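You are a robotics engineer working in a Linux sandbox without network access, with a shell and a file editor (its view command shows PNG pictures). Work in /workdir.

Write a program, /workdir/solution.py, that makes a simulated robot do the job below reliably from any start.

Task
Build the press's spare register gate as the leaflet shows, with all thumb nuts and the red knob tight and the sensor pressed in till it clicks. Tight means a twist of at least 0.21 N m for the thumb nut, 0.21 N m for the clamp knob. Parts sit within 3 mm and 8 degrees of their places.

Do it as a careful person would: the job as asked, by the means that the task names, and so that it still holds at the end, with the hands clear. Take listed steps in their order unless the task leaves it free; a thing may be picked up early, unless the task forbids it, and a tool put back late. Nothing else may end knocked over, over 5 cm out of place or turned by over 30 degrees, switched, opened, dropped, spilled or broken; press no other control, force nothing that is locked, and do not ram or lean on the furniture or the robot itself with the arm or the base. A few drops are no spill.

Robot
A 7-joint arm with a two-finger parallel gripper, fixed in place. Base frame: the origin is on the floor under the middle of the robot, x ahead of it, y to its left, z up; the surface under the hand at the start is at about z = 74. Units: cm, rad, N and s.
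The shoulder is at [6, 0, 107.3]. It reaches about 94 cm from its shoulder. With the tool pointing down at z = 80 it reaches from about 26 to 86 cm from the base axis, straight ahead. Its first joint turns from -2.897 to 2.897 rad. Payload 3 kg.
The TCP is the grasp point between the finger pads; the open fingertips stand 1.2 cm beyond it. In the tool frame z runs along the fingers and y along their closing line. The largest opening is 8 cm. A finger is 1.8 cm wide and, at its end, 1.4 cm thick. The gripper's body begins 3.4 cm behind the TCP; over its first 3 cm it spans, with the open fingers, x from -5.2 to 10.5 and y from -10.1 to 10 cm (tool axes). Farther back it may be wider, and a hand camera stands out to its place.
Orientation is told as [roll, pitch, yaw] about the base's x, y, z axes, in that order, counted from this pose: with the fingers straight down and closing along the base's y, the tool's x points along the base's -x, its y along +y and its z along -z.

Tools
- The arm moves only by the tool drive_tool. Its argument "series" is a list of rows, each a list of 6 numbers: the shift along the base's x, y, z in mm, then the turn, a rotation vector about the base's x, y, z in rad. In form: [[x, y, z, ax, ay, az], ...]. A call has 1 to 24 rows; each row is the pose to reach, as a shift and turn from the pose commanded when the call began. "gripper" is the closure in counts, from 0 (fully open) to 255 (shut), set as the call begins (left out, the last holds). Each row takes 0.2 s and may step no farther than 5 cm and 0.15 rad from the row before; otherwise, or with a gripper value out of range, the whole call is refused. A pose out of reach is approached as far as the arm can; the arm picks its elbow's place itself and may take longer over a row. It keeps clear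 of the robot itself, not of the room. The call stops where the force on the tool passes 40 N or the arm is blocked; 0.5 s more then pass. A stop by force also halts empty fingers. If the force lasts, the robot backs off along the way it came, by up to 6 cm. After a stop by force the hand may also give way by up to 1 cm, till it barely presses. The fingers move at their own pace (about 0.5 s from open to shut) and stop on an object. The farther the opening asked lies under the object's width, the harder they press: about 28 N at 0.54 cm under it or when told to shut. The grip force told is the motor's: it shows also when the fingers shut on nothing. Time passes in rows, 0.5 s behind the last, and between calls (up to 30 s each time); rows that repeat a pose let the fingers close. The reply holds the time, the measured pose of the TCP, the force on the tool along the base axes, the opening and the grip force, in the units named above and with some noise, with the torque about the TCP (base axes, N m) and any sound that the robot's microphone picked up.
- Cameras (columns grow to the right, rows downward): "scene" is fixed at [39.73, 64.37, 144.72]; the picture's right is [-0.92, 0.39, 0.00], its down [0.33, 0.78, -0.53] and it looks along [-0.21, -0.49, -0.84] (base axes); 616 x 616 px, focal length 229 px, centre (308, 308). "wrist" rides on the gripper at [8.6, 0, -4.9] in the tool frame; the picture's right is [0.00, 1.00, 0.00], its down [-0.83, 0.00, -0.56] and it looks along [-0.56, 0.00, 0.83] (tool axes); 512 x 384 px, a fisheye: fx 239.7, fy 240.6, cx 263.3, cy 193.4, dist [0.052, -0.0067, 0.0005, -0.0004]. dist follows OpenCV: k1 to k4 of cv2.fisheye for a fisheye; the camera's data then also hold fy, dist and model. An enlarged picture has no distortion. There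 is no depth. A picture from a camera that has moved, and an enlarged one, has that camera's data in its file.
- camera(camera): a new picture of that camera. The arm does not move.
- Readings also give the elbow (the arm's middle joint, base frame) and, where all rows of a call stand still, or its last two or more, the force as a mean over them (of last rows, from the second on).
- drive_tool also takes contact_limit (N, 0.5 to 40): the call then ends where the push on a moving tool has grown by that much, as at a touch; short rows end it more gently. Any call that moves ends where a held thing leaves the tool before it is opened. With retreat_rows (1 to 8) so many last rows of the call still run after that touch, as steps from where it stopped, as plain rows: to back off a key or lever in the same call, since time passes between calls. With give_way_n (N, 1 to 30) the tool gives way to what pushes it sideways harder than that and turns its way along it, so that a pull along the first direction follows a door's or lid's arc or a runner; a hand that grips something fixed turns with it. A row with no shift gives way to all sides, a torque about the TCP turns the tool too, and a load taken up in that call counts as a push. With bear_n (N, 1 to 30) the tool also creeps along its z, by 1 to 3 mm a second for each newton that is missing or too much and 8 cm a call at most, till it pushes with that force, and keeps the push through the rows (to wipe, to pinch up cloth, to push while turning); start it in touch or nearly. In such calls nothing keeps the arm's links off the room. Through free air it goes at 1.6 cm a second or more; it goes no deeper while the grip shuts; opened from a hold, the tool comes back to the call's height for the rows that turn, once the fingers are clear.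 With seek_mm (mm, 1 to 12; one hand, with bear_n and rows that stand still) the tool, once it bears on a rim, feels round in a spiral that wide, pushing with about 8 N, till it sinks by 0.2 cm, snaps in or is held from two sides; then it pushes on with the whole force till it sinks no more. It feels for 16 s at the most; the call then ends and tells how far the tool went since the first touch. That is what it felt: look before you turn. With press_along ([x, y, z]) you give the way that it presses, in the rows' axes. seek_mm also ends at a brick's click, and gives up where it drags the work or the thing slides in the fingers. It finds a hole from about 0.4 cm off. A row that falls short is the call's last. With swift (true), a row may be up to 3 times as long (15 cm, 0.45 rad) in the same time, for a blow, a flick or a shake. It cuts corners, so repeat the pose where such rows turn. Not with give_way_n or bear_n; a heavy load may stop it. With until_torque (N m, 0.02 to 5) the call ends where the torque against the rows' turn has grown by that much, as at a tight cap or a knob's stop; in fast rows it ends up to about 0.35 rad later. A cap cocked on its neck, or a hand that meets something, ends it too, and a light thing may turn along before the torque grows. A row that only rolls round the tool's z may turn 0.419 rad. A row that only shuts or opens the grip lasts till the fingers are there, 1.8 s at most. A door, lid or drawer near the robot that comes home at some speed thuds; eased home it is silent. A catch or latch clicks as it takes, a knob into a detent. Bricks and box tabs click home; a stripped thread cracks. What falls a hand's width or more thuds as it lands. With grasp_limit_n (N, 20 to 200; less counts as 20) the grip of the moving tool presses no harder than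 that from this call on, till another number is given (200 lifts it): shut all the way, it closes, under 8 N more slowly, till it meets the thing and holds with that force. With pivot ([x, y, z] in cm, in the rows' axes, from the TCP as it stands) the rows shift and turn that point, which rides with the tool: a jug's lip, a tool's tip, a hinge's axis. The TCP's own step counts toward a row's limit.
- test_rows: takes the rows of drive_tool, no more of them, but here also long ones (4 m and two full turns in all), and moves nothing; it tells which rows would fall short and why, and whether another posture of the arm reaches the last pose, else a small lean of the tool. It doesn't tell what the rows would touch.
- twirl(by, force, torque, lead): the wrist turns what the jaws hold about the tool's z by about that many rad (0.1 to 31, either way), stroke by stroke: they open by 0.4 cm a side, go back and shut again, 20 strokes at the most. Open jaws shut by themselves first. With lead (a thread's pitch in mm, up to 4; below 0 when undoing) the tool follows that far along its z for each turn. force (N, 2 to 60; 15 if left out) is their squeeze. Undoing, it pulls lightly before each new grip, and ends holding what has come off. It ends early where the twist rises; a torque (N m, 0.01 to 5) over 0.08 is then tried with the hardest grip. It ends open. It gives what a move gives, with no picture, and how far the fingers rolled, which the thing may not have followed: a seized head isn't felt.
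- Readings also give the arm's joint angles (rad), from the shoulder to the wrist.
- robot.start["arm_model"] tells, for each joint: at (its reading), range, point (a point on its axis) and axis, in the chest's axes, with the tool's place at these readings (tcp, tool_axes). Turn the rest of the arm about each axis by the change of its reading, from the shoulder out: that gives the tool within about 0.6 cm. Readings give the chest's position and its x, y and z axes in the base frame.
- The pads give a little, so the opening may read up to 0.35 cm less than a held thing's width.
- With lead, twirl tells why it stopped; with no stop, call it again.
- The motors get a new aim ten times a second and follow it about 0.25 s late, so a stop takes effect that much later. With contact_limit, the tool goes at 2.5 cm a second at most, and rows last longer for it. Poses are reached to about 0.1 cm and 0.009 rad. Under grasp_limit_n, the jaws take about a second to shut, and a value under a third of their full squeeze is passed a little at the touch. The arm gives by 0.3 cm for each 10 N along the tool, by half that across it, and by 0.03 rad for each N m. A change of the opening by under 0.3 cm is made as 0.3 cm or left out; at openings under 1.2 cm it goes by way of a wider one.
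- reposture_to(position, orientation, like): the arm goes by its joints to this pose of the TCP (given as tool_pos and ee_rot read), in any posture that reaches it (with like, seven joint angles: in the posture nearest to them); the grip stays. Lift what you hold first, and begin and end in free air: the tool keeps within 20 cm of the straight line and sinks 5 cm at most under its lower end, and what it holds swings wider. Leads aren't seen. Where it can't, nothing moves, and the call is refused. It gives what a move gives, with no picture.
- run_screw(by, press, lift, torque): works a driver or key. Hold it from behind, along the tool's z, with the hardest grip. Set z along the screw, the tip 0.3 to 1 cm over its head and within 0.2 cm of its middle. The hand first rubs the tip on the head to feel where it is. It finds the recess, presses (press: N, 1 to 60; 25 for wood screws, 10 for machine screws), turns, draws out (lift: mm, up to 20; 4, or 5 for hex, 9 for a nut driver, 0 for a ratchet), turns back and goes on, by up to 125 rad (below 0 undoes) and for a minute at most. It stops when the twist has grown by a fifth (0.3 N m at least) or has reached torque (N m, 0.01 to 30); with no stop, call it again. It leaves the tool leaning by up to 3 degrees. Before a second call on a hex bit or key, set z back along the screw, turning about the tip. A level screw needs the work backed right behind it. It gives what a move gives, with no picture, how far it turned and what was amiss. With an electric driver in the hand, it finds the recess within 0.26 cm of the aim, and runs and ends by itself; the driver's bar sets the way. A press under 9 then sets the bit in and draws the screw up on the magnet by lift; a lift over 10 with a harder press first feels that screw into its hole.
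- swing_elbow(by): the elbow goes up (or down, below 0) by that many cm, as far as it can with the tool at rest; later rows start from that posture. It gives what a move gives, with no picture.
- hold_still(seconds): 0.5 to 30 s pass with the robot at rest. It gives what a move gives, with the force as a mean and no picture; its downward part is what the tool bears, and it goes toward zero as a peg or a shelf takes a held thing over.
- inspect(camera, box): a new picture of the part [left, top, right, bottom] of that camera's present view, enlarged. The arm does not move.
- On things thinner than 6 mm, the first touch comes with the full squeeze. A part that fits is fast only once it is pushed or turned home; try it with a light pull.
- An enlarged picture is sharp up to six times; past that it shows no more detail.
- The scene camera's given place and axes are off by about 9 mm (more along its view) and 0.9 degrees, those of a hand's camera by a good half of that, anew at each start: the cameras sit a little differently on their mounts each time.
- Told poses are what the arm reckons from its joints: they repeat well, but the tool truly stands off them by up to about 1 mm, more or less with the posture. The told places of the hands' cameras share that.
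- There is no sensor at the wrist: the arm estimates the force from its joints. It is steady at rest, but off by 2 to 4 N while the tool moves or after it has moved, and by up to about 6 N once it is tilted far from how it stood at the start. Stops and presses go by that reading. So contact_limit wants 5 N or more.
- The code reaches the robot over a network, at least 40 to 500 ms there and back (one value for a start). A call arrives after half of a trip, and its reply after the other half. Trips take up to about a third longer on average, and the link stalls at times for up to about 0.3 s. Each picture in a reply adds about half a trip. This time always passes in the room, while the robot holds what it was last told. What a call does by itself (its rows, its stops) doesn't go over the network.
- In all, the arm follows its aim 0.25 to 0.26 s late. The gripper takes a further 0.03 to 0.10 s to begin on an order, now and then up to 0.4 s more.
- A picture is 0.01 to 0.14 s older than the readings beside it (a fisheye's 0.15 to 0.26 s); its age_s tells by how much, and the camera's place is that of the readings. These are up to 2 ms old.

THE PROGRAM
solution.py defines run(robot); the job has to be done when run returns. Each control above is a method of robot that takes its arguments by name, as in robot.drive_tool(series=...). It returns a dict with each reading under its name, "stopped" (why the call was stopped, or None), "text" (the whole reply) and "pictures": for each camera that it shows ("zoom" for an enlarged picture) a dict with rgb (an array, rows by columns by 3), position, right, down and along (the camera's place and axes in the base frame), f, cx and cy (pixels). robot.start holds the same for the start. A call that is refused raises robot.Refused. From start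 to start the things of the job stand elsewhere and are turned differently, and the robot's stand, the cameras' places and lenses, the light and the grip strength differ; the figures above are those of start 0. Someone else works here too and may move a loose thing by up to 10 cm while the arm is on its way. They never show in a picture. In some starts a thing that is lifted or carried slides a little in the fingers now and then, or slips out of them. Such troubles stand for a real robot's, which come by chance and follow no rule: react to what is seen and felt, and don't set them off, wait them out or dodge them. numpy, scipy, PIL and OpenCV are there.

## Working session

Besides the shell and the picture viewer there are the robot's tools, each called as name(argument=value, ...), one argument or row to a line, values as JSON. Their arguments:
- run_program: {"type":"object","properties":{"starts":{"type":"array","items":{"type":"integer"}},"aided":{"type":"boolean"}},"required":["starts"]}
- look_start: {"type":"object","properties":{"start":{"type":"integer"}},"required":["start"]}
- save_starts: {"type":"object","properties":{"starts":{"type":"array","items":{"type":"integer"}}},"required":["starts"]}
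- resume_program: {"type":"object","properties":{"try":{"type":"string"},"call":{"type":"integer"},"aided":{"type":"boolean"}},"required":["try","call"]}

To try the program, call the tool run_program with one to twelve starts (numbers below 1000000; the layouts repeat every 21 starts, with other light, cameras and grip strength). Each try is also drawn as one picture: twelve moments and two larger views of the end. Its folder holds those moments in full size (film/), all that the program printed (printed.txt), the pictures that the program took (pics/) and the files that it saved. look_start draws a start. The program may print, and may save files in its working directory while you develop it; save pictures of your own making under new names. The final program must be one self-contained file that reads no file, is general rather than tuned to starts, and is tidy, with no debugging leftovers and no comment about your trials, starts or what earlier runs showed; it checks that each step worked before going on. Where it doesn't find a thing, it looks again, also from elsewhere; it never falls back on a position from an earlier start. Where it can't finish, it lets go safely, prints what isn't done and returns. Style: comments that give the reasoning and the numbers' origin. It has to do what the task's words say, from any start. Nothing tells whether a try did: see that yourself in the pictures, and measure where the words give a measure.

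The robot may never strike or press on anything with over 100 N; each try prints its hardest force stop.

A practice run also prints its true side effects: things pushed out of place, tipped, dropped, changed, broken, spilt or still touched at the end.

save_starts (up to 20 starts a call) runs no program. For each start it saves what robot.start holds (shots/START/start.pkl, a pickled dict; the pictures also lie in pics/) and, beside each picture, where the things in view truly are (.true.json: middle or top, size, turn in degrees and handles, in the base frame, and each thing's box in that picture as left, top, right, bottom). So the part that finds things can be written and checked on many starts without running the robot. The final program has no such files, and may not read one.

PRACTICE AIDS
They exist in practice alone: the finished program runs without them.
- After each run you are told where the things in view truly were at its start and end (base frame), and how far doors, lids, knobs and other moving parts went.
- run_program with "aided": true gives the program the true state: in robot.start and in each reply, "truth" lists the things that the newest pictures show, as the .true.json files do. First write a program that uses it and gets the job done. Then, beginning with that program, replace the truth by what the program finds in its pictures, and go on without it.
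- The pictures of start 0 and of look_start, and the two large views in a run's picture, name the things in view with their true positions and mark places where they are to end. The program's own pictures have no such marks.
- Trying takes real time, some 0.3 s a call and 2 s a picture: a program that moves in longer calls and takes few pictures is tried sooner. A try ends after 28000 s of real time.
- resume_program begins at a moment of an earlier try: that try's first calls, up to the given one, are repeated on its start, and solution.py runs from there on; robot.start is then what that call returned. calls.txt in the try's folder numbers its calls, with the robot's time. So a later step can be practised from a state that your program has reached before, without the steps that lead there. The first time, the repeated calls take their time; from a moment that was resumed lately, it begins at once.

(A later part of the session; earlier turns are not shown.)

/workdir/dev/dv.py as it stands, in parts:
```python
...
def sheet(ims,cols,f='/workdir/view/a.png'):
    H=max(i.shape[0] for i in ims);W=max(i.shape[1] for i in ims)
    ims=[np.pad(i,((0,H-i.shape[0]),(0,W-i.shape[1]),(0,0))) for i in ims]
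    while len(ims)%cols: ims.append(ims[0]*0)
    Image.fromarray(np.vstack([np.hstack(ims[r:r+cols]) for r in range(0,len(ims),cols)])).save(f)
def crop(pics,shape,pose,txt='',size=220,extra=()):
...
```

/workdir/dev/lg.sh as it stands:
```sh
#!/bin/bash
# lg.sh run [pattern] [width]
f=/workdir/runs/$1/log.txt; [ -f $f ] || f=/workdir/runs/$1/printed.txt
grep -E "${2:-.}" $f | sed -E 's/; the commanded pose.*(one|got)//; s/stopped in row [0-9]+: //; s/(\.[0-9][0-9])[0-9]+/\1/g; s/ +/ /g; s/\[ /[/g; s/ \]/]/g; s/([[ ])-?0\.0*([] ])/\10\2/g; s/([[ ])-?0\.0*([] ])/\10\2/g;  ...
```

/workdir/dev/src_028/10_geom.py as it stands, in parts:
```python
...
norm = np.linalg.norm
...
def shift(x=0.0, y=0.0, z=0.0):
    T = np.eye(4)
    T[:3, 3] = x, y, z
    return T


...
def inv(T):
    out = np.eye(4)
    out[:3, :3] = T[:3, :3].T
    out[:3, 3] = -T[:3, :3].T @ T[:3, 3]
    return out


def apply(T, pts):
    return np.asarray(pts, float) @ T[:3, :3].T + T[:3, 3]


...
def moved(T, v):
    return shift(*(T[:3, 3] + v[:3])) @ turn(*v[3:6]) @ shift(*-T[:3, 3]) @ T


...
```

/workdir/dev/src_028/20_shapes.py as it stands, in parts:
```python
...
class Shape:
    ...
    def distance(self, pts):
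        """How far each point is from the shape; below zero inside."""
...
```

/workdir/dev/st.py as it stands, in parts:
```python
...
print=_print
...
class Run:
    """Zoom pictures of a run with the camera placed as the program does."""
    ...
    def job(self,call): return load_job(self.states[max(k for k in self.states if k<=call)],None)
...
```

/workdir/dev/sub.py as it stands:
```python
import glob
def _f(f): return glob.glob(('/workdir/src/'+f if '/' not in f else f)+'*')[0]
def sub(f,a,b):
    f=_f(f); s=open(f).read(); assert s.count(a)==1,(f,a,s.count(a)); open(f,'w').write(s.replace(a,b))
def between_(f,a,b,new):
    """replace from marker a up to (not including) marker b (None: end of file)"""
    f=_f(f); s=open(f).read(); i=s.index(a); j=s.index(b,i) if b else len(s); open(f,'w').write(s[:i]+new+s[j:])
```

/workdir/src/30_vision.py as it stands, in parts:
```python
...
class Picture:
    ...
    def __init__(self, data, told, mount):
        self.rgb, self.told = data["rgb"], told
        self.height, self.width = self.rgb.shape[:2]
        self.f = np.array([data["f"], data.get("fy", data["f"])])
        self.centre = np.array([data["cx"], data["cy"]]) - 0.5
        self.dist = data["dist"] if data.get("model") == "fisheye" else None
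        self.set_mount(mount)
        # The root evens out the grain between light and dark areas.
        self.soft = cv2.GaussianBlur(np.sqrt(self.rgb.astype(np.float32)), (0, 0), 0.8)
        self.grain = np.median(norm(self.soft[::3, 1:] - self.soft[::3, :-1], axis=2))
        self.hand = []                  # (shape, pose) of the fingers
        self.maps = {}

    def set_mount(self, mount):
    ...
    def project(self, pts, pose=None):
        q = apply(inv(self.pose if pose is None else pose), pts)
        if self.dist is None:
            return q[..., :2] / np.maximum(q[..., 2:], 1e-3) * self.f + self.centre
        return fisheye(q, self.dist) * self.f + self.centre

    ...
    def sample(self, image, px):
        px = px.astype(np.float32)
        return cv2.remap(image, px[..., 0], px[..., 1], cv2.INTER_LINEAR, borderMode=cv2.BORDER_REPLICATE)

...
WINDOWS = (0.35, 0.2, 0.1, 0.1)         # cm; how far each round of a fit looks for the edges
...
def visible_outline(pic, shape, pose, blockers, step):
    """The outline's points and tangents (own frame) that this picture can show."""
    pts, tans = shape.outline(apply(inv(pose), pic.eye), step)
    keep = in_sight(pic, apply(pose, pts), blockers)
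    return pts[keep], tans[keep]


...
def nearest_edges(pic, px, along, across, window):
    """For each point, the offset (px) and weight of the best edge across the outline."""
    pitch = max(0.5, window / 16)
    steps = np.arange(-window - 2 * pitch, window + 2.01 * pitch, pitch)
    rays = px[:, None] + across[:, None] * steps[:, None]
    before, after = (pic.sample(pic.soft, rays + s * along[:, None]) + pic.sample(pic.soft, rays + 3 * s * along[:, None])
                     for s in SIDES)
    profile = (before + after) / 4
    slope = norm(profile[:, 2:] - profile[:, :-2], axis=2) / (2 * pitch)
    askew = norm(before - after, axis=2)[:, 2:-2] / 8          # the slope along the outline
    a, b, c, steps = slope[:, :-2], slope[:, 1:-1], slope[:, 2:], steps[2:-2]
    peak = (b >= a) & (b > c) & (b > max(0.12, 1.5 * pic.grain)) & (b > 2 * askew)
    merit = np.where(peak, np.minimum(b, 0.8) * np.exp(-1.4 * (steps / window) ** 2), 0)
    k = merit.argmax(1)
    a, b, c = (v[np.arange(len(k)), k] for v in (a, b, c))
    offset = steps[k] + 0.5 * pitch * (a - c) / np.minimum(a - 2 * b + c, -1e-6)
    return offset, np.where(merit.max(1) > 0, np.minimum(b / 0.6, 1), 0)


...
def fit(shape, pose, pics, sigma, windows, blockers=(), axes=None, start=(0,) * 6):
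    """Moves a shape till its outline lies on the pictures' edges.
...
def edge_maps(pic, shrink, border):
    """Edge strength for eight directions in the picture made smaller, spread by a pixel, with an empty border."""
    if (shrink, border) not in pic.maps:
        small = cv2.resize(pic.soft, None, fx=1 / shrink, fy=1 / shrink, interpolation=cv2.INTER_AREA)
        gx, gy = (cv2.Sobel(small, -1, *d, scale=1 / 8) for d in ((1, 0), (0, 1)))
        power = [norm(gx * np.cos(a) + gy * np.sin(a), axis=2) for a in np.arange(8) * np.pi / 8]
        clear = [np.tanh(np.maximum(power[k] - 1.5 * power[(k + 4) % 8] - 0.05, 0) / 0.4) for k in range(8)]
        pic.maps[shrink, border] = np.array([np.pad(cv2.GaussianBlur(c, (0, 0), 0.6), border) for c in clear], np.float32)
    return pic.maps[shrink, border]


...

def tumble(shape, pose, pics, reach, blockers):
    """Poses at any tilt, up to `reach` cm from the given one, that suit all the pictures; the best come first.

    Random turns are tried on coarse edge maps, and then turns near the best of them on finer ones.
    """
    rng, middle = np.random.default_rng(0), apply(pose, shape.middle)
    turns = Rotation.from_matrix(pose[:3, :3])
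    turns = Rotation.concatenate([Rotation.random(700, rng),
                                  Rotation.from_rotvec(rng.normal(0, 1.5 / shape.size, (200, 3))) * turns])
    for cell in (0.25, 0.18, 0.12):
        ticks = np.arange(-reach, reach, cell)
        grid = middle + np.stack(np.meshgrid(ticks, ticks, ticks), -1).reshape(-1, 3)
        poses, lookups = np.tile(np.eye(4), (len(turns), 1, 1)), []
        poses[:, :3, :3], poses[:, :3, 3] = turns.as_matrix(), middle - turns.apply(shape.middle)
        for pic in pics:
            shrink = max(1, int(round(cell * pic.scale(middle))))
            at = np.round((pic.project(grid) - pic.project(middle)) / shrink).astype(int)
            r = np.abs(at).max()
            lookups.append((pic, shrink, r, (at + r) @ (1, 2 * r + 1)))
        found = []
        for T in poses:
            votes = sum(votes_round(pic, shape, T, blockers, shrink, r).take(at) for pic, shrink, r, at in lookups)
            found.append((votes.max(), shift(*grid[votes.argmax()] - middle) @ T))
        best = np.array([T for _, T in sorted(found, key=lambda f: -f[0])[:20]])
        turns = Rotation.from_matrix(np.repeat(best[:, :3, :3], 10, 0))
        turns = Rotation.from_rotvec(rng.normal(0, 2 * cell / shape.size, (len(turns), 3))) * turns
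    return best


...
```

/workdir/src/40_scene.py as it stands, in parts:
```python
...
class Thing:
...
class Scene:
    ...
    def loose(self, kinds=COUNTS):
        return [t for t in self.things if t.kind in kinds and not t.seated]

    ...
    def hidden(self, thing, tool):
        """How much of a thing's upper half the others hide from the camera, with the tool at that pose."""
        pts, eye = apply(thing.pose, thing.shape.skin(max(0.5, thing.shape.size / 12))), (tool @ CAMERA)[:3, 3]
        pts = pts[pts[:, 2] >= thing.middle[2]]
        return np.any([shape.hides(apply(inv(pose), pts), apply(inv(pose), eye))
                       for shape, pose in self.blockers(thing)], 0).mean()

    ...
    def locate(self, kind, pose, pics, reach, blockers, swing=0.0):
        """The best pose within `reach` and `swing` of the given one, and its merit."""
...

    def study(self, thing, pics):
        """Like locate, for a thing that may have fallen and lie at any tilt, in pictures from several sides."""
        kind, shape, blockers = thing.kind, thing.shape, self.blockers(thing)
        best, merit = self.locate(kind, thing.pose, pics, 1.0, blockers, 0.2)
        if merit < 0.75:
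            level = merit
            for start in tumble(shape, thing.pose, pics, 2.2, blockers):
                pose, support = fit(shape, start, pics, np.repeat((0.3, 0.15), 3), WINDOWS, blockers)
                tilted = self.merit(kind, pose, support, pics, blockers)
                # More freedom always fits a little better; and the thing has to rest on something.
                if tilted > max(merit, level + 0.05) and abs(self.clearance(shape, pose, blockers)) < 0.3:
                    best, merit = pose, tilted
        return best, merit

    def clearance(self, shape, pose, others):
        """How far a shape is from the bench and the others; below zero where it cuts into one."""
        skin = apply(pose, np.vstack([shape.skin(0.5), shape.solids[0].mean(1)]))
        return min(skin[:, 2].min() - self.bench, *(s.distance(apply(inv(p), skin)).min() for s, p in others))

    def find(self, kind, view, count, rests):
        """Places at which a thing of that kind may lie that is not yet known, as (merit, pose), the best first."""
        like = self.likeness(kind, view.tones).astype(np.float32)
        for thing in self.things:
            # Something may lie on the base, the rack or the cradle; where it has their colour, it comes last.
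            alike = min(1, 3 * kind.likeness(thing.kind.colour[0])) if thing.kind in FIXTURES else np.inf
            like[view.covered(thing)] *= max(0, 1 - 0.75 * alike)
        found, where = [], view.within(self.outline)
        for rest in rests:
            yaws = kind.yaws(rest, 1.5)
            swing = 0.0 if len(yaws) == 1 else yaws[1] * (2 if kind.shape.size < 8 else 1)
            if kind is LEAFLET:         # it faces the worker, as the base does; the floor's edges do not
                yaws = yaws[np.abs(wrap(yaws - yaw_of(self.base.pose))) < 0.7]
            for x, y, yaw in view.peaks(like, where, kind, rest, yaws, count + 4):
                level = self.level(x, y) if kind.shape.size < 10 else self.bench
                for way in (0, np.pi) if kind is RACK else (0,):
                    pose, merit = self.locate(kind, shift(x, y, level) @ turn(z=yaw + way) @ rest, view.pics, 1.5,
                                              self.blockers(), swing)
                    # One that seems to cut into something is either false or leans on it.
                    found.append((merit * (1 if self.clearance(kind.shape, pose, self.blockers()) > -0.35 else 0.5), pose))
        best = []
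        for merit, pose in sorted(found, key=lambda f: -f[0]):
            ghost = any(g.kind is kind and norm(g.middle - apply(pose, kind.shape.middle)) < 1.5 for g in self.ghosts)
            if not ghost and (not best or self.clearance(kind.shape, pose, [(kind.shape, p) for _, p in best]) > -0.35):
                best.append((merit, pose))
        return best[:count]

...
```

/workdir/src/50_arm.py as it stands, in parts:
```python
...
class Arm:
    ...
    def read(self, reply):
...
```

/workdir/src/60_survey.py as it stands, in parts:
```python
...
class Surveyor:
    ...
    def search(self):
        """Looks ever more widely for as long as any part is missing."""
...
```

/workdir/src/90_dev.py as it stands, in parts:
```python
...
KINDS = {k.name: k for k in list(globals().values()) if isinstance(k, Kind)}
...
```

View /workdir/view/a.png

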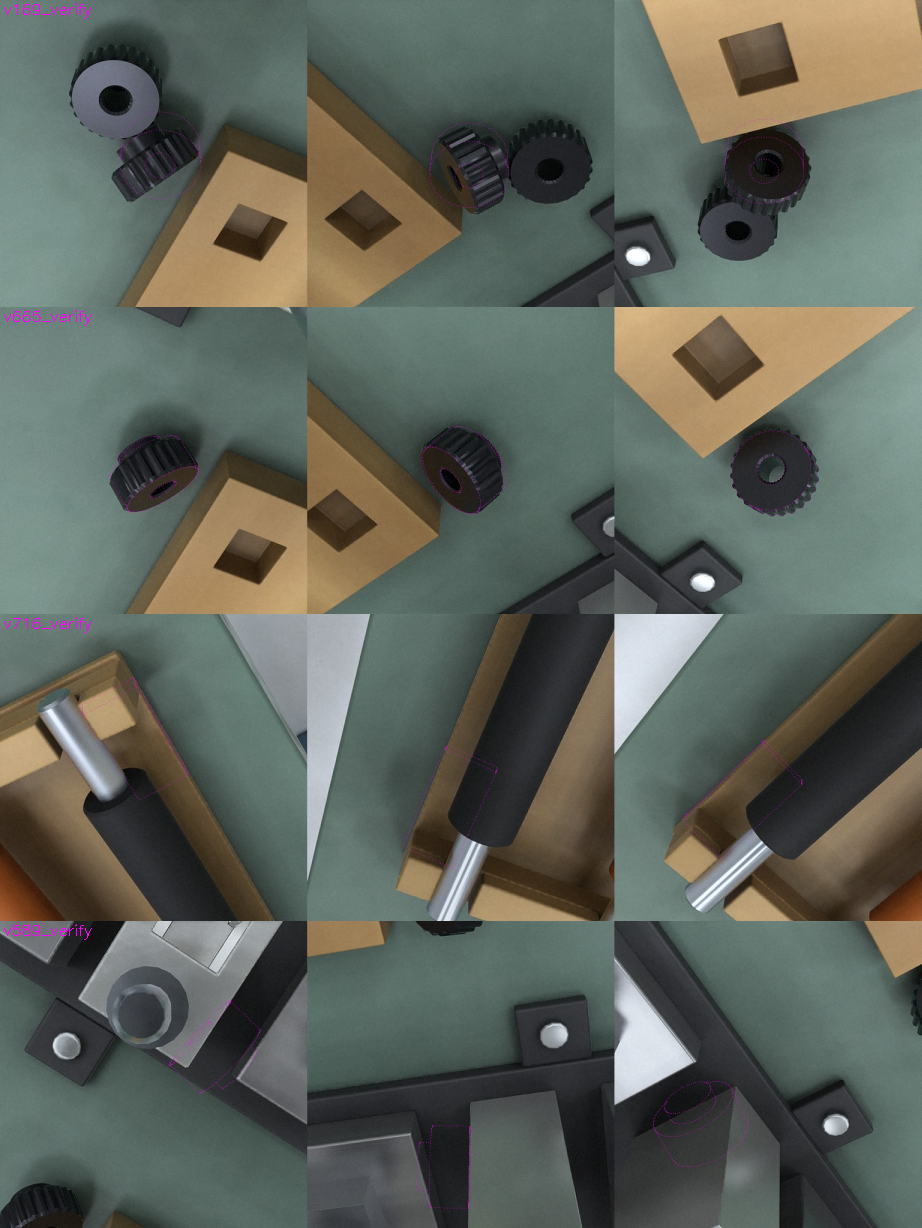

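```bash
cd /workdir && dev/lg.sh 030_start8 "PRINT|plan|found|gone|verify|shoved|far" 135 | awk '$1>=38' | head -9; echo; dev/lg.sh 030_start0 "PRINT|plan|found|gone|verify|shoved" 135 | awk '$1>=235' | head -3; echo; dev/lg.sh 030_start14 "PRINT|plan|found|gone|verify|shoved|down|shut|near" 135 | awk '$1>=45 && $1<=300' | grep -v "set down" | head -24;  dev/lg.sh 030_start18 "PRINT|sits|lowered|sought|plan" 135 | awk '$1>=2119' | head -6
```

```text
40 PRINT head stop bar: dropped
57 verify head stop bar [15.90 4.34 1.39] [15.88 4.38 1.40] [0 1. 0] .94 T[-.01 -.06 0] 90
62 shoved 0 None [-3.8 0 0 0 0 0] [-3.78 .05 0] lean 14.32
71 verify head stop bar [13.73 6.59 1.40] [14.70 5.44 1.37] [0 1. 0] .22 T[1.58 .02 .03] 90
71 PRINT head stop bar: the head stop bar is not where it was
88 verify head stop bar [15.9 4.42 1.37] [15.87 4.38 1.40] [0 1. 0] .93 T[0 -.06 0] 90
93 shoved 0 None [-3.8 0 0 0 0 0] [-3.78 .08 0] lean 14.32
102 verify head stop bar [13.74 6.61 1.40] [14.66 5.34 1.37] [0 1. 0] .22 T[1.53 .12 .03] 90
102 PRINT head stop bar: the head stop bar is not where it was

238 PRINT drive roller: dropped
255 verify drive roller [2.13 -1.19 1.26] [2.3 -1.34 1.81] [-.99 .07 0] .82 T[-.03 -.05 -.02] 83
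255 PRINT drive roller: no way was found to take the drive roller

47 plan bearing block 3.72 [34.60 37.01 76.72] pitch .03 [46.82 21.41 73.88]
52 down None [-.01 .02 .11 0 0 0] [-.9 -1.9 1.1]
53 shut .53 .6 [-1.2 -1. 3.5] 36.0
62 plan head stop bar 3.18 [16.22 57.78 74.62] pitch .04 [76.63 36.75 73.86]
67 near 1.0 [0 .02 .02 0 0 0] low .02 T[.07 -.02 .05] 0
68 down None [.01 .04 .02 0 0 0] [-.3 .9 1.2]
69 shut 2.76 2.8 [.2 .9 .8] 36.4
77 plan head stop bar .52 [76.63 36.75 74.56] pitch 15.0 False
82 near .98 [.01 .06 .06 0 0 0] low .02 T[.06 -.02 .07] 0
83 down None [0 -.03 .03 0 0 0] [-.7 -1.7 1.4]
84 shut 2.76 2.8 [-.8 -1.8 -.2] 36.2
88 PRINT 88 heard: thud
90 PRINT head stop bar: dropped
98 gone jogger pad .01
105 verify head stop bar [29.38 -15.26 .76] [29.31 -15.14 .81] [0 0 1.] .32 T[-2.92 -7.66 1.01] 5
112 verify jogger pad [30.97 -14.92 .90] [30.81 -14.75 1.93] [-.08 .77 -.62] .38 T[12.49 -30.09 -.71] 0
120 verify jogger pad [12.96 -22.64 2.69] [13.00 -22.38 3.14] [.07 .80 -.58] .45 T[19.81 -12.15 -1.92] 0
141 verify head stop bar [22.06 -18.89 .72] [21.73 -18.02 .75] [0 0 1.] .49 T[.45 -.28 1.07] 5
141 plan head stop bar 2.76 [58.14 46.58 74.63] pitch .03 [73.82 39.60 73.86]
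144 plan head stop bar 3.40 [58.97 47.07 74.64] pitch .03 [73.82 39.60 73.86]
149 near .42 [-.12 .01 .04 0 0 -.01] low .05 T[-.25 -.79 1.01] 5
150 down None [0 .04 -.04 0 0 0] [-1. -.5 0]
151 shut 2.8 2.8 [-1.4 -.5 .9] 36.2
158 plan head stop bar .13 [73.82 39.60 74.56] pitch 0 False
2119 sits side guide .96 .77 [.01 -.01 .07] [0 0 0] T[-.01 .1 -.04] 0
2119 plan clamp knob 3.24 [67.54 26.43 74.31] pitch 15.00 [44.45 -9.09 73.96]
2135 plan clamp knob 1.18 [44.45 -9.09 74.76] pitch 0 False
2145 plan clamp knob 2.05 [44.40 -9.30 74.32] pitch 0 False
2159 lowered True [-.03 .01 -.07 0 0 0] [-2.4 -.7 .7]
2163 sits clamp knob .69 .66 [.04 -.03 -.45] [0 0 0] T[-.04 .12 .49] 180
```

```bash
cd /workdir && cat > /tmp/ed4.py <<'E'
exec(open('dev/sub.py').read())
sub('30','''        self.maps = {}
''','''        self.free = np.ones((self.height, self.width), np.float32)      # 0 on edges that are accounted for
        self.maps = {}
''')
sub('30','''& (b > 2 * askew)
''','''& (b > 2 * askew)
    peak &= pic.sample(pic.free, rays[:, 2:-2]) > 0.5
''')
sub('30','''        small = cv2.resize(pic.soft, None, fx=1 / shrink, fy=1 / shrink, interpolation=cv2.INTER_AREA)
''','''        small, free = (cv2.resize(image, None, fx=1 / shrink, fy=1 / shrink, interpolation=cv2.INTER_AREA)
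                       for image in (pic.soft, pic.free))
''')
sub('30','clear = [np.tanh(','clear = [free * np.tanh(')
between_('30','        best = np.array([T for _, T in sorted(found','        turns = Rotation.from_matrix(np.repeat','''        best = []
        for _, T in sorted(found, key=lambda f: -f[0]):
            if len(best) < 20 and all(unlike(shape, T, other) > 2 * cell for other in best):
                best.append(T)
        best = np.array(best)
''')
sub('30','''def tumble(''','''def unlike(shape, A, B):
    """How far the shape at one pose stands out of itself at the other."""
    return shape.distance(apply(inv(B) @ A, shape.skin(max(1.0, shape.size / 10)))).max()


def tumble(''')
between_('40','    def study(self','    def clearance(','''    def mask(self, pics, *but):
        """Blanks out the edges of the known things, so that no other thing is fitted to them."""
        for pic, thing in itertools.product(pics, [t for t in self.things if t not in but]):
            scale = pic.scale(thing.middle)
            pts = visible_outline(pic, thing.shape, thing.pose, self.blockers(thing, *but), 3 / scale)[0]
            for u, v in np.round(pic.project(apply(thing.pose, pts))).astype(int):
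                cv2.circle(pic.free, (u, v), max(2, int(0.12 * scale)), 0, -1)
            pic.maps = {}

    def study(self, thing, pics):
        """Like locate, for a thing that may have fallen and lie any way up, in pictures from several sides."""
        kind, shape, blockers = thing.kind, thing.shape, self.blockers(thing)
        self.mask(pics, thing)
        found = []
        for start in [thing.pose, *tumble(shape, thing.pose, pics, 2.2, blockers)]:
            pose, support = fit(shape, start, pics, np.repeat((0.3, 0.15), 3), WINDOWS, blockers)
            skin = apply(pose, shape.skin(0.5))
            # Some of it may be in a socket or round a stud, but none of it in the bench.
            inside = np.any([other.distance(apply(inv(T), skin)) < -0.2 for other, T in blockers], 0).mean()
            if inside < 0.45 and skin[:, 2].min() > self.bench - 0.25:
                found.append((pose, self.merit(kind, pose, support, pics, blockers)))
        pose, merit = max(found, key=lambda f: f[1], default=(thing.pose, 0.0))
        for rest in kind.rests:         # one that is within 3 degrees of level is taken to be level
            up = pose[:3, :3] @ rest[2, :3]
            if up[2] > np.cos(0.05):
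                pose = moved(pose, np.r_[0, 0, 0, np.cross(up, (0, 0, 1))])
        return pose, merit

''')
E
python /tmp/ed4.py; python - <<'E'
exec(open('/workdir/dev/sub.py').read())
between_('40','        for rest in kind.rests:         # one that','    def clearance(','''        return pose, merit

''')
sub('40','''        pose, merit = max(found, key=lambda f: f[1], default=(thing.pose, 0.0))
        return pose, merit
''','''        return max(found, key=lambda f: f[1], default=(thing.pose, 0.0))
''')
E
cat > dev/t33.py <<'E'
# re-run study on recorded verify cases:  t33.py run:call ...
exec(open('/workdir/dev/st.py').read())
import re
RUNS={}
def case(run,call):
    R=RUNS.setdefault(run,None) or Run(run); RUNS[run]=R
    l=next(l for l in open(f'runs/{run}/log.txt') if l.startswith(f'[{call} ') and ' verify ' in l)
    kind=KINDS[re.search(r'verify ([a-z ]+) \[',l).group(1)]; v=[np.array(x.split(),float) for x in re.findall(r'\[([-\d. ]+)\]',l.split('verify')[1])]
    j=R.job(call); S=j.scene
    zs=sorted(c for c in R.Z if call-7<=c<=call)[-3:]; pics=[R.pic(c) for c in zs]
    # drop the parts that are not where the checkpoint has them: the one at work
    at=apply(S.base.pose,v[0])
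    for t in S.loose([kind]):
        if S.hidden(t,pics[0].tool)<2 and (norm(t.middle-at)<1.0 or (min(norm(t.middle-at),99)<8 and S.locate(kind,t.pose,pics,0.3,S.blockers(t))[1]<0.3)): S.things.remove(t)
    th=Thing(kind,shift(*at)@shift(*-kind.shape.middle)); S.things.append(th)
    return S,th,pics,v,l
if __name__=='__main__':
  ims=[]
  for a in sys.argv[1:]:
    run,call=a.split(':'); run='030_start'+run if '_' not in run else run
    S,th,pics,v,l=case(run,int(call)); t0=time.time()
    th.pose,m=S.study(th,pics); old=re.search(r'\] ([\d.]+) (T|$)',l).group(1)
    print(a,th.kind.name,apply(inv(S.base.pose),th.middle).round(1),th.pose[2,:3].round(2),'%.2f'%m,'was',old,v[1].round(1),'%.0fs'%(time.time()-t0),flush=True)
    ims+=[crop([p],th.shape,th.pose,a if p is pics[0] else '',150) for p in pics]
  sheet(ims,9)
E
python dev/t33.py 18:169 18:354 18:665 18:716 18:589 18:220 18:298 18:259 16:454 16:607 14:141 14:120
```

```text
18:169 thumb nut [  0.9 -22.    1.3] [-0.74  0.5   0.45] 0.62 was 0.299 [  1.2 -22.    0.8] 14s
18:354 thumb nut [  0.9 -22.    1.3] [ 0.54 -0.71  0.44] 0.68 was 0.354 [  0.6 -21.8   1.3] 13s
18:665 thumb nut [  0.6 -21.7   1.1] [-0.46  0.55  0.69] 0.72 was 0.709 [  0.6 -21.7   1.2] 12s
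18:716 stop finger [-7.9 41.7  3. ] [ 0.13  0.74 -0.67] 0.21 was 0.633 [-7.1 43.5  0.9] 10s
18:589 thumb nut [ -0.8 -16.4   1.7] [-0.23 -0.87 -0.44] 0.24 was 0.397 [  2.4 -13.4   3.3] 11s
18:220 thumb nut [  6.8 -14.3   2.1] [-0.04  1.   -0.08] 0.19 was 0.199 [  6.1 -13.8   2.8] 12s
18:298 thumb nut [10.6  4.8  3.5] [-0.78 -0.46  0.44] 0.11 was 0.323 [7.6 8.4 5.4] 13s
18:259 thumb nut [ 10.6 -34.3   2.6] [-0.82  0.37 -0.43] 0.02 was 0.105 [ 10.5 -34.3   3. ] 10s
16:454 stop finger [16.5  2.6  0.5] [-0.09  1.    0.  ] 0.88 was 0.862 [16.6  2.6  0.4] 13s
16:607 stop finger [-11.1  20.9   0.5] [ 0.    1.   -0.01] 0.82 was 0.757 [-11.   20.9   0.5] 11s
14:141 head stop bar [ 21.8 -18.5   1.7] [ 0.08  0.04 -1.  ] 0.90 was 0.492 [ 21.7 -18.    0.8] 12s
14:120 jogger pad [ 15.1 -21.5   2.9] [ 0.07  0.8  -0.59] 0.43 was 0.456 [ 13.  -22.4   3.1] 11s
```

```bash
cd /workdir && wc -l src/* && cat src/00_head.py src/10_geom.py src/20_shapes.py src/25_models.py src/27_seats.py
```

```text
    19 src/00_head.py
    65 src/10_geom.py
   119 src/20_shapes.py
   144 src/25_models.py
    24 src/27_seats.py
   277 src/30_vision.py
    68 src/35_calib.py
   303 src/40_scene.py
   165 src/50_arm.py
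   261 src/55_grasp.py
   187 src/60_survey.py
   194 src/65_handle.py
   286 src/70_job.py
   113 src/90_dev.py
  2225 total
"""Builds the press's spare register gate as its leaflet shows.

Lengths are in cm, angles in rad, forces in N.
"""
import collections
import copy
import functools
import itertools

import cv2
import numpy as np
from scipy.ndimage import maximum_filter1d
from scipy.optimize import least_squares
from scipy.spatial.transform import Rotation

BENCH = 74.0                      # the bench top as the task gives it; refined from the gate's base
SHOULDER = np.array([6.0, 0.0, 107.3])
LENS = (0.052, -0.0067, 0.0005, -0.0004)      # the wrist camera's distortion, from the task
LENS_RADIUS = 262                 # px; farther from its centre the fisheye picture is black


# ---------------------------------------------------------------- poses (4 x 4, cm)
norm = np.linalg.norm


def unit(v):
    return np.asarray(v, float) / norm(v)


def wrap(a, period=2 * np.pi):
    return (a + period / 2) % period - period / 2


def shift(x=0.0, y=0.0, z=0.0):
    T = np.eye(4)
    T[:3, 3] = x, y, z
    return T


def turn(x=0.0, y=0.0, z=0.0):
    """The turn with this rotation vector."""
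    T = np.eye(4)
    T[:3, :3] = cv2.Rodrigues(np.array([x, y, z], float))[0]
    return T


def nudge(v):
    """Three shifts and a rotation vector as a pose."""
    return shift(*v[:3]) @ turn(*v[3:6])


def inv(T):
    out = np.eye(4)
    out[:3, :3] = T[:3, :3].T
    out[:3, 3] = -T[:3, :3].T @ T[:3, 3]
    return out


def apply(T, pts):
    return np.asarray(pts, float) @ T[:3, :3].T + T[:3, 3]


def rotvec(T):
    return Rotation.from_matrix(T[:3, :3]).as_rotvec()


def yaw_of(T):
    return np.arctan2(T[1, 0], T[0, 0])


def between(A, B):
    """The shift and the turn, both in the robot's axes, that take pose A to pose B."""
    return np.r_[B[:3, 3] - A[:3, 3], rotvec(B @ inv(A))]


def moved(T, v):
    return shift(*(T[:3, 3] + v[:3])) @ turn(*v[3:6]) @ shift(*-T[:3, 3]) @ T


def line(A, B, step, angle=0.12):
    """Poses from A (left out) straight to B, at most `step` and `angle` apart."""
    v = between(A, B)
    n = int(max(1, np.ceil(norm(v[:3]) / step), np.ceil(norm(v[3:]) / angle)))
    return [moved(A, v * k / n) for k in range(1, n + 1)]


# ---------------------------------------------------------------- shapes and their outlines
class Shape:
    """Boxes, round rods and marks on upward faces, in a thing's own frame."""

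    def __init__(self, boxes=(), rods=(), rings=(), lines=(), hidden=(), slack=-0.02, bevel=0.0):
        self.boxes = [np.array(b, float).reshape(3, 2) for b in boxes]    # x0 x1 y0 y1 z0 z1
        self.rods = [tuple(map(float, r)) for r in rods]                  # x y radius z0 z1
        self.rings = list(rings)                                          # x y z radius
        self.lines = [np.array(l, float).reshape(2, 3) for l in lines]    # both ends
        self.hidden = [np.array(b, float).reshape(3, 2) for b in hidden]  # hide things, show no edges
        self.slack = slack                                                # margin when it hides others
        self.bevel = bevel                                                # radius of the boxes' edges
        self.solids = np.array(self.boxes + self.hidden
                               + [[(x - r, x + r), (y - r, y + r), (z0, z1)] for x, y, r, z0, z1 in self.rods])
        self.low, self.high = self.solids[:, :, 0].min(0), self.solids[:, :, 1].max(0)
        self.middle = (self.low + self.high) / 2
        self.size = norm(self.high - self.low)

    def outline(self, eye, step):
        """Points about `step` apart, and their tangents, on the edges that face the eye."""
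        pts, tans, insets = [], [], []

        def line(a, b, inset=(0, 0, 0)):
            n = max(2, int(round(norm(b - a) / step)))
            pts.append(a + np.outer((np.arange(n) + 0.5) / n, b - a))
            tans.append(np.tile(unit(b - a), (n, 1)))
            insets.append(np.tile(inset, (n, 1)))

        def ring(x, y, z, r, whole):
            n = max(10, int(round(2 * np.pi * r / step)))
            a = (np.arange(n) + 0.5) * 2 * np.pi / n
            c, s = np.cos(a), np.sin(a)
            keep = np.full(n, True) if whole else (eye[0] - x) * c + (eye[1] - y) * s > r
            pts.append(np.c_[x + r * c, y + r * s, np.full(n, z)][keep])
            tans.append(np.c_[-s, c, 0 * c][keep])
            insets.append(0 * tans[-1])

        for box, k, ends in itertools.product(self.boxes, range(3), ([0, 0], [0, 1], [1, 0], [1, 1])):
            faces, outward = [(k + 1) % 3, (k + 2) % 3], 2 * np.array(ends) - 1
            a, b, inset = np.zeros((3, 3))
            a[faces] = b[faces] = box[faces, ends]
            a[k], b[k] = box[k]
            ahead = (eye - a)[faces] * outward
            if ahead.max() > 0:
                # A rounded edge shows at its middle, or where the line of sight grazes it.
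                inset[faces] = self.bevel * outward * (unit((1, 1) if ahead.min() > 0 else np.abs(ahead[::-1])) - 1)
                line(a, b, inset)
        for x, y, r, z0, z1 in self.rods:
            ring(x, y, z1, r, eye[2] > z1)
            ring(x, y, z0, r, eye[2] < z0)
            away = np.hypot(eye[0] - x, eye[1] - y)
            if away > 1.05 * r:
                for side in (-1, 1):
                    a = np.arctan2(eye[1] - y, eye[0] - x) + side * np.arccos(r / away)
                    line(np.array([x + r * np.cos(a), y + r * np.sin(a), z0]),
                         np.array([x + r * np.cos(a), y + r * np.sin(a), z1]))
        for x, y, z, r in self.rings:
            if eye[2] > z:
                ring(x, y, z, r, True)
        for a, b in self.lines:
            if eye[2] > min(a[2], b[2]):
                line(a, b)
        seen = ~self.hides(np.vstack(pts), eye)
        return (np.vstack(pts) + np.vstack(insets))[seen], np.vstack(tans)[seen]

    def hides(self, pts, eye, grow=-0.02):
        """Which of the points lie behind the shape, grown by `grow`, for this eye."""
        d = eye - pts
        d = np.where(np.abs(d) < 1e-9, 1e-9, d)
        hit = np.zeros(len(pts), bool)
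        for box in self.boxes + self.hidden:
            t0, t1 = (box[:, 0] - grow - pts) / d, (box[:, 1] + grow - pts) / d
            hit |= np.maximum(np.minimum(t0, t1).max(1), 0) < np.minimum(np.maximum(t0, t1).min(1), 1)
        a = (d[:, :2] ** 2).sum(1)
        for x, y, r, z0, z1 in self.rods:
            o = pts[:, :2] - (x, y)
            mid = -(o * d[:, :2]).sum(1) / a
            half = np.sqrt(np.maximum(mid ** 2 - ((o ** 2).sum(1) - (r + grow) ** 2) / a, 0))
            t0, t1 = (z0 - grow - pts[:, 2]) / d[:, 2], (z1 + grow - pts[:, 2]) / d[:, 2]
            hit |= (np.maximum(np.maximum(mid - half, np.minimum(t0, t1)), 0)
                    < np.minimum(np.minimum(mid + half, np.maximum(t0, t1)), 1))
        return hit

    def distance(self, pts):
        """How far each point is from the shape; below zero inside."""
        best = np.full(len(pts), np.inf)
        for box in self.boxes + self.hidden:
            out = np.abs(pts - box.mean(1)) - (box[:, 1] - box[:, 0]) / 2
            best = np.minimum(best, norm(np.maximum(out, 0), axis=1) + np.minimum(out.max(1), 0))
        for x, y, r, z0, z1 in self.rods:
            side, end = np.hypot(pts[:, 0] - x, pts[:, 1] - y) - r, np.abs(pts[:, 2] - (z0 + z1) / 2) - (z1 - z0) / 2
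            best = np.minimum(best, np.hypot(np.maximum(side, 0), np.maximum(end, 0))
                              + np.minimum(np.maximum(side, end), 0))
        return best

    @functools.cache
    def skin(self, step):
        """Points on the surface, at most `step` apart."""
        def ticks(a, b):
            return np.linspace(a, b, int(np.ceil((b - a) / step)) + 1)

        pts = []
        for box in self.boxes + self.hidden:
            grid = np.stack(np.meshgrid(*(ticks(*ends) for ends in box)), -1).reshape(-1, 3)
            pts.append(grid[((grid == box[:, 0]) | (grid == box[:, 1])).any(1)])
        for x, y, r, z0, z1 in self.rods:
            for radius in ticks(0, r):
                a = np.linspace(0, 2 * np.pi, max(8, int(8 * radius / step)), endpoint=False)
                pts += [np.c_[x + radius * np.cos(a), y + radius * np.sin(a), 0 * a + z]
                        for z in (ticks(z0, z1) if radius == r else (z0, z1))]
        pts = np.unique(np.vstack(pts), axis=0)
        return pts[self.distance(pts) > -0.01]


def rectangle(x0, x1, y0, y1, z):
    c = [(x0, y0, z), (x1, y0, z), (x1, y1, z), (x0, y1, z)]
    return [(c[k], c[(k + 1) % 4]) for k in range(4)]


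# ---------------------------------------------------------------- the things of the job
# All sizes were measured by fitting these outlines to enlarged pictures from several sides.
# The gate's frame: origin on the bench midway between the towers, x from the feed table
# (front) to the rear table, y to the left.
SIDES = (1, -1)


def span(side, a, b):
    return sorted((side * a, side * b))


def tower_top(s):
    """The T-shaped opening: a 1.8 cm pocket for the block and a 1.3 cm slot for the shafts."""
    half = [(0.65, 9.5), (0.65, 10.0), (0.9, 10.0), (0.9, 11.8)]
    path = [(x, s * y, 7.2) for x, y in half] + [(-x, s * y, 7.2) for x, y in half[::-1]]
    return list(zip(path, path[1:]))


BASE = Shape(
    boxes=[(-12.5, 9.1, -15, 15, 0, 0.6), (-12.5, -3.1, -14, 14, 0.6, 3.6), (3.5, 9.1, -14, 14, 0.6, 2.0)]
    + [(-1.5, 1.5, *span(s, 9.5, 14), 0.6, 7.2) for s in SIDES],
    rods=[(-10.3, -11.4, 0.3, 3.6, 6.3), (-5.9, -11.4, 0.28, 3.6, 5.0),
          (-9.5, 11.4, 0.28, 3.6, 4.9), (-6.7, 11.4, 0.28, 3.6, 4.9)]
    + [r for s in SIDES for r in ((6.7, s * 10.8, 0.3, 2.0, 4.6), (0, s * 13.1, 0.7, 7.2, 10.9),
                                  (0, s * 13.1, 0.3, 10.9, 13.3))],
    lines=[((-12.5, y, 3.6), (-3.1, y, 3.6)) for y in (-6.2, -3.8, 3.8, 6.2)] + tower_top(1) + tower_top(-1),
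    hidden=[(-2.9, -0.5, *span(s, 15, 17.4), 0, 0.75) for s in SIDES])


UPRIGHT, FLIPPED, ON_SIDE, ON_END = np.eye(4), turn(x=np.pi), turn(x=np.pi / 2), turn(y=np.pi / 2)


class Kind:
    """A sort of thing: its shape, its colour and the ways it can rest.

    colour is the mean and the spread of its tones against the bench's (see Picture.tones).
    spins is how often it looks the same in a turn about its own z; 0 stands for round.
    """

    def __init__(self, name, shape, colour, spins, rests=(UPRIGHT,)):
        self.name, self.shape, self.spins = name, shape, spins
        self.colour = np.array(colour, float).reshape(2, 3)
        self.cores = [Shape(boxes=[box]) for box in shape.boxes] or [Shape(rods=shape.rods[:1])]    # of that colour
        self.rests = []                 # each with its middle over the origin and its foot at z = 0
        for rest in rests:
            pts = apply(rest, shape.skin(0.5))
            self.rests.append(shift(*-(pts.min(0) + pts.max(0))[:2] / 2, -pts[:, 2].min()) @ rest)
        self.bench_rests = list(self.rests)

    def yaws(self, rest, step):
        """The turns about the vertical that look different in that rest, `step` cm apart at its ends."""
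        if abs(rest[2, 2]) > 0.9:
            period = 2 * np.pi / self.spins if self.spins else 0
        else:
            period = 2 * np.pi if self in (SENSOR, BLOCK, LEAFLET) else np.pi
        n = max(1, int(np.ceil(period * self.shape.size / step)))
        return np.arange(n) * period / n

    def likeness(self, tones):
        return np.exp(-0.5 * (((tones - self.colour[0]) / self.colour[1]) ** 4).sum(-1))


STEEL = (0.2, -0.03, -0.13, 1.0, 0.16, 0.07)
WOOD = (0.0, -0.72, -0.05, 0.8, 0.28, 0.1)
SLOTS = (-6, -2, 2, 6)
ROLLER = Shape(rods=[(0, 0, 1.2, -8, 8), (0, 0, 0.6, 8, 11.6), (0, 0, 0.6, -11.6, -8)])

BAR = Kind("head stop bar", Shape(
    boxes=[(-12.4, 12.4, -1.4, 1.4, 0, 1.4)], rings=[(s * 10.8, 0, 1.4, 0.44) for s in SIDES],
    lines=[l for x in SLOTS for l in rectangle(x - 1.04, x + 1.04, -0.44, 0.44, 1.4)]), STEEL, 2, (UPRIGHT, ON_SIDE))
FINGER = Kind("stop finger", Shape(boxes=[(-1, 1, -0.4, 0.4, 0, 4)], bevel=0.08), (-1.1, -0.4, -0.08, 0.65, 0.65, 0.15), 2,
              (UPRIGHT, ON_SIDE, ON_END))         # black, but its sides mirror the wood
NUT = Kind("thumb nut", Shape(rods=[(0, 0, 1.3, 0.4, 1.6), (0, 0, 0.75, 0, 0.4)], rings=[(0, 0, 1.6, 0.47)]),
           (-0.6, -0.03, -0.13, 1.3, 0.2, 0.08), 0, (UPRIGHT, ON_SIDE, FLIPPED))
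DRIVE = Kind("drive roller", ROLLER, (-0.15, -1.42, -0.03, 0.7, 0.35, 0.15), 0, (ON_END,))
PINCH = Kind("pinch roller", ROLLER, (-1.0, -0.06, -0.12, 0.6, 0.25, 0.1), 0, (ON_END,))
BLOCK = Kind("bearing block", Shape(boxes=[(-0.84, 0.84, -0.84, 0.84, 0, 3.4)], rods=[(0, 0, 0.3, 3.4, 4.3)],
                                    hidden=[(-0.15, 0.15, -0.15, 0.15, 4.3, 4.5)], bevel=0.08),
             (0, -0.45, 0.02, 0.9, 0.28, 0.15), 4, (UPRIGHT, ON_SIDE))
SPRING = Kind("pinch spring", Shape(rods=[(0, 0, 0.8, 0, 2.0)], rings=[(0, 0, 2.0, 0.39)]),
              (-0.3, 0.8, -0.17, 0.9, 0.5, 0.15), 0, (UPRIGHT, ON_SIDE))
BRIDGE = Kind("bridge bar", Shape(
    boxes=[(-14.6, 14.6, -1.2, 1.2, 0, 1.2), (-1.35, 1.35, 1.2, 5.2, 0, 1.2)],
    rings=[(s * 13.1, 0, 1.2, 0.46) for s in SIDES] + [(0, 3.8, 1.2, 0.68)]), (0.2, -1.05, 0.17, 0.8, 0.45, 0.15), 1)
SENSOR = Kind("sheet sensor", Shape(rods=[(0, 0, 1.1, 3.0, 5.38), (0, 0, 0.54, 0.05, 3.0)], hidden=[(-0.2, 0.2, -0.2, 0.2, 5.38, 5.55)]),
              (0, -1.5, 0.35, 0.8, 0.55, 0.25), 0, (ON_END, FLIPPED))
PAD = Kind("jogger pad", Shape(boxes=[(-2.5, 2.5, -0.9, 0.9, 0, 2.2)], rings=[(s * 1.4, 0, 2.2, 0.35) for s in SIDES],
                               bevel=0.08), STEEL, 2, (UPRIGHT, ON_SIDE, ON_END))
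GUIDE = Kind("side guide", Shape(boxes=[(-3.8, 3.8, -1.18, 1.18, 0, 1.4)], rings=[(s * 2.2, 0, 1.4, 0.38) for s in SIDES],
                                 bevel=0.08), STEEL, 2, (UPRIGHT, ON_SIDE))
KNOB = Kind("clamp knob", Shape(rods=[(0, 0, 1.5, 0.48, 1.6), (0, 0, 0.75, 0, 0.48)], rings=[(0, 0, 1.6, 0.405)]),
            (-0.3, -1.0, -0.5, 0.9, 0.45, 0.22), 0, (UPRIGHT, ON_SIDE, FLIPPED))

RACK = Kind("rack", Shape(
    boxes=[(-11, 11, -5, 5, 0, 1.8)], rings=[(-7, 2.8, 1.8, 0.67)],
    lines=[l for x in (2.8, 8.4) for l in rectangle(x - 0.93, x + 0.93, 1.87, 3.73, 1.8)]), WOOD, 1)
RACK_SEATS = [shift(x, -2.8, 0.6) for x in (-8.4, -2.8, 2.8, 8.4)]
CRADLE = Kind("cradle", Shape(
    boxes=[(-11, 11, -5, 5, 0, 0.6)]
    + [(*span(s, 9.6, 11), *y, 0.6, 3.0) for s in SIDES for y in ((-5, -3.65), (-2.35, 2.35), (3.65, 5))]), WOOD, 2)
CRADLE.cores = CRADLE.cores[:1]
for roller in DRIVE, PINCH:
    roller.rests.insert(0, shift(z=2.6) @ ON_END)       # in the cradle's notches
# An A3 board that leans back at 60 degrees, its lower edge 0.7 cm over the bench.
LEAFLET = Kind("leaflet", Shape(boxes=[(0, 29.7, -21, 21, -0.4, 0)], slack=0.8), (0.4, -0.12, -0.1, 0.6, 0.16, 0.07), 1)
LEAFLET.rests = [shift(z=0.7) @ turn(y=-np.pi / 3)]
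LEAFLET.cores = [Shape(boxes=[(0, 4, -21, 21, -0.4, 0)])]    # seen from above, only its foot lies where it seems to
STAND = Kind("stand", Shape(boxes=[(0, 20, -21.3, 21.3, -1, 0.4)], slack=0.3), STEEL, 1)      # the plate under it
GATE = Kind("base", BASE, STEEL, 1)
FIXTURES = (GATE, RACK, CRADLE)


# ---------------------------------------------------------------- the hand, in the tool's frame
# From the task's figures, and from side views in the scene camera.
DOWN = np.diag([-1.0, 1, -1, 1])        # the tool's pose at zero roll, pitch and yaw
CAMERA = shift(8.6, 0, -4.9)            # its axes: right, down, along
CAMERA[:3, :3] = np.array([(0, 1, 0), (-0.8267, 0, -0.5627), (-0.5627, 0, 0.8267)]).T
PALM = [(-2.1, 2.1, -10.2, 10.2, -5.5, -3.4), (-3.0, 3.0, -10.4, 10.4, -11, -5.5), (-5.2, -2.5, -2, 2, -8.4, -4.5),
        (7.2, 11.1, -1.7, 1.7, -8.3, -4.7), (3, 8, -0.6, 0.6, -10, -7)]          # the last two: camera and bracket
WRIST = Shape(boxes=[(-6, 8, -9, 9, -15.5, -10)], rods=[(0, 0, 14, -28, -15.5)])


def finger_boxes(opening):
    h = opening / 2
    return [box for s in SIDES for box in ((-0.9, 0.9, *span(s, h, h + 1.4), -0.7, 1.2),
                                           (-1.0, 1.0, *span(s, h + 0.6, h + 2.1), -1.4, -0.7),
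                                           (-1.05, 1.05, *span(s, h + 1.2, h + 2.75), -3.4, -1.4))]


@functools.cache
def hand_shape(opening):
    """As much of the hand as its camera can see."""
    return Shape(hidden=finger_boxes(opening) + PALM[:1], slack=0.15)


@functools.cache
def hand_points(opening):
    """Points on the hand, close enough that no stud fits between those that come near one."""
    palm = Shape(boxes=PALM)
    near = palm.skin(0.55)
    return np.vstack([Shape(boxes=finger_boxes(opening)).skin(0.5), near[near[:, 2] > -6.2] + (0, 0, 0.2),
                      palm.skin(1.6), WRIST.skin(4.0)])


# ---------------------------------------------------------------- the leaflet's steps
# Each seat: its name, the part, the seat of what carries it (None for the base), the part's pose
# on that, and how far over its seat the part can first touch a stud or a rim.
Seat = collections.namedtuple("Seat", "name kind on pose entry")
ACROSS = turn(z=np.pi / 2)
SIDE_NAMES = ((1, "left"), (-1, "right"))
SEATS = (
    [Seat("head stop bar", BAR, None, shift(6.7, 0, 2.0) @ ACROSS, 2.6)]
    + [Seat(f"{name} bar nut", NUT, None, shift(6.7, s * 10.8, 3.4), 1.2) for s, name in SIDE_NAMES]
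    + [Seat(f"stop finger {k + 1}", FINGER, "head stop bar", shift(x), 1.4) for k, x in enumerate(SLOTS)]
    + [Seat("drive roller", DRIVE, None, shift(z=2.4) @ ON_SIDE, 5.4),
       Seat("pinch roller", PINCH, None, shift(z=4.8) @ ON_SIDE, 3.0)]
    + [Seat(f"{name} block", BLOCK, None, shift(0, s * 10.9, 5.4), 1.8) for s, name in SIDE_NAMES]
    + [Seat(f"{name} spring", SPRING, f"{name} block", shift(z=3.4), 1.2) for _, name in SIDE_NAMES]
    + [Seat("bridge bar", BRIDGE, None, shift(z=10.9) @ ACROSS, 2.4)]
    + [Seat(f"{name} bridge nut", NUT, None, shift(0, s * 13.1, 12.1), 1.2) for s, name in SIDE_NAMES]
    + [Seat("sheet sensor", SENSOR, "bridge bar", shift(0, 3.8, -1.8), 3.0),
       Seat("jogger pad", PAD, None, shift(-8.1, 11.4, 3.6), 1.3),
       Seat("side guide", GUIDE, None, shift(-8.1, -11.4, 3.6), 2.7),
       Seat("clamp knob", KNOB, None, shift(-10.3, -11.4, 5.0), 1.3)])
SCREWED = (NUT, KNOB)
COUNTS = collections.Counter(seat.kind for seat in SEATS)
```

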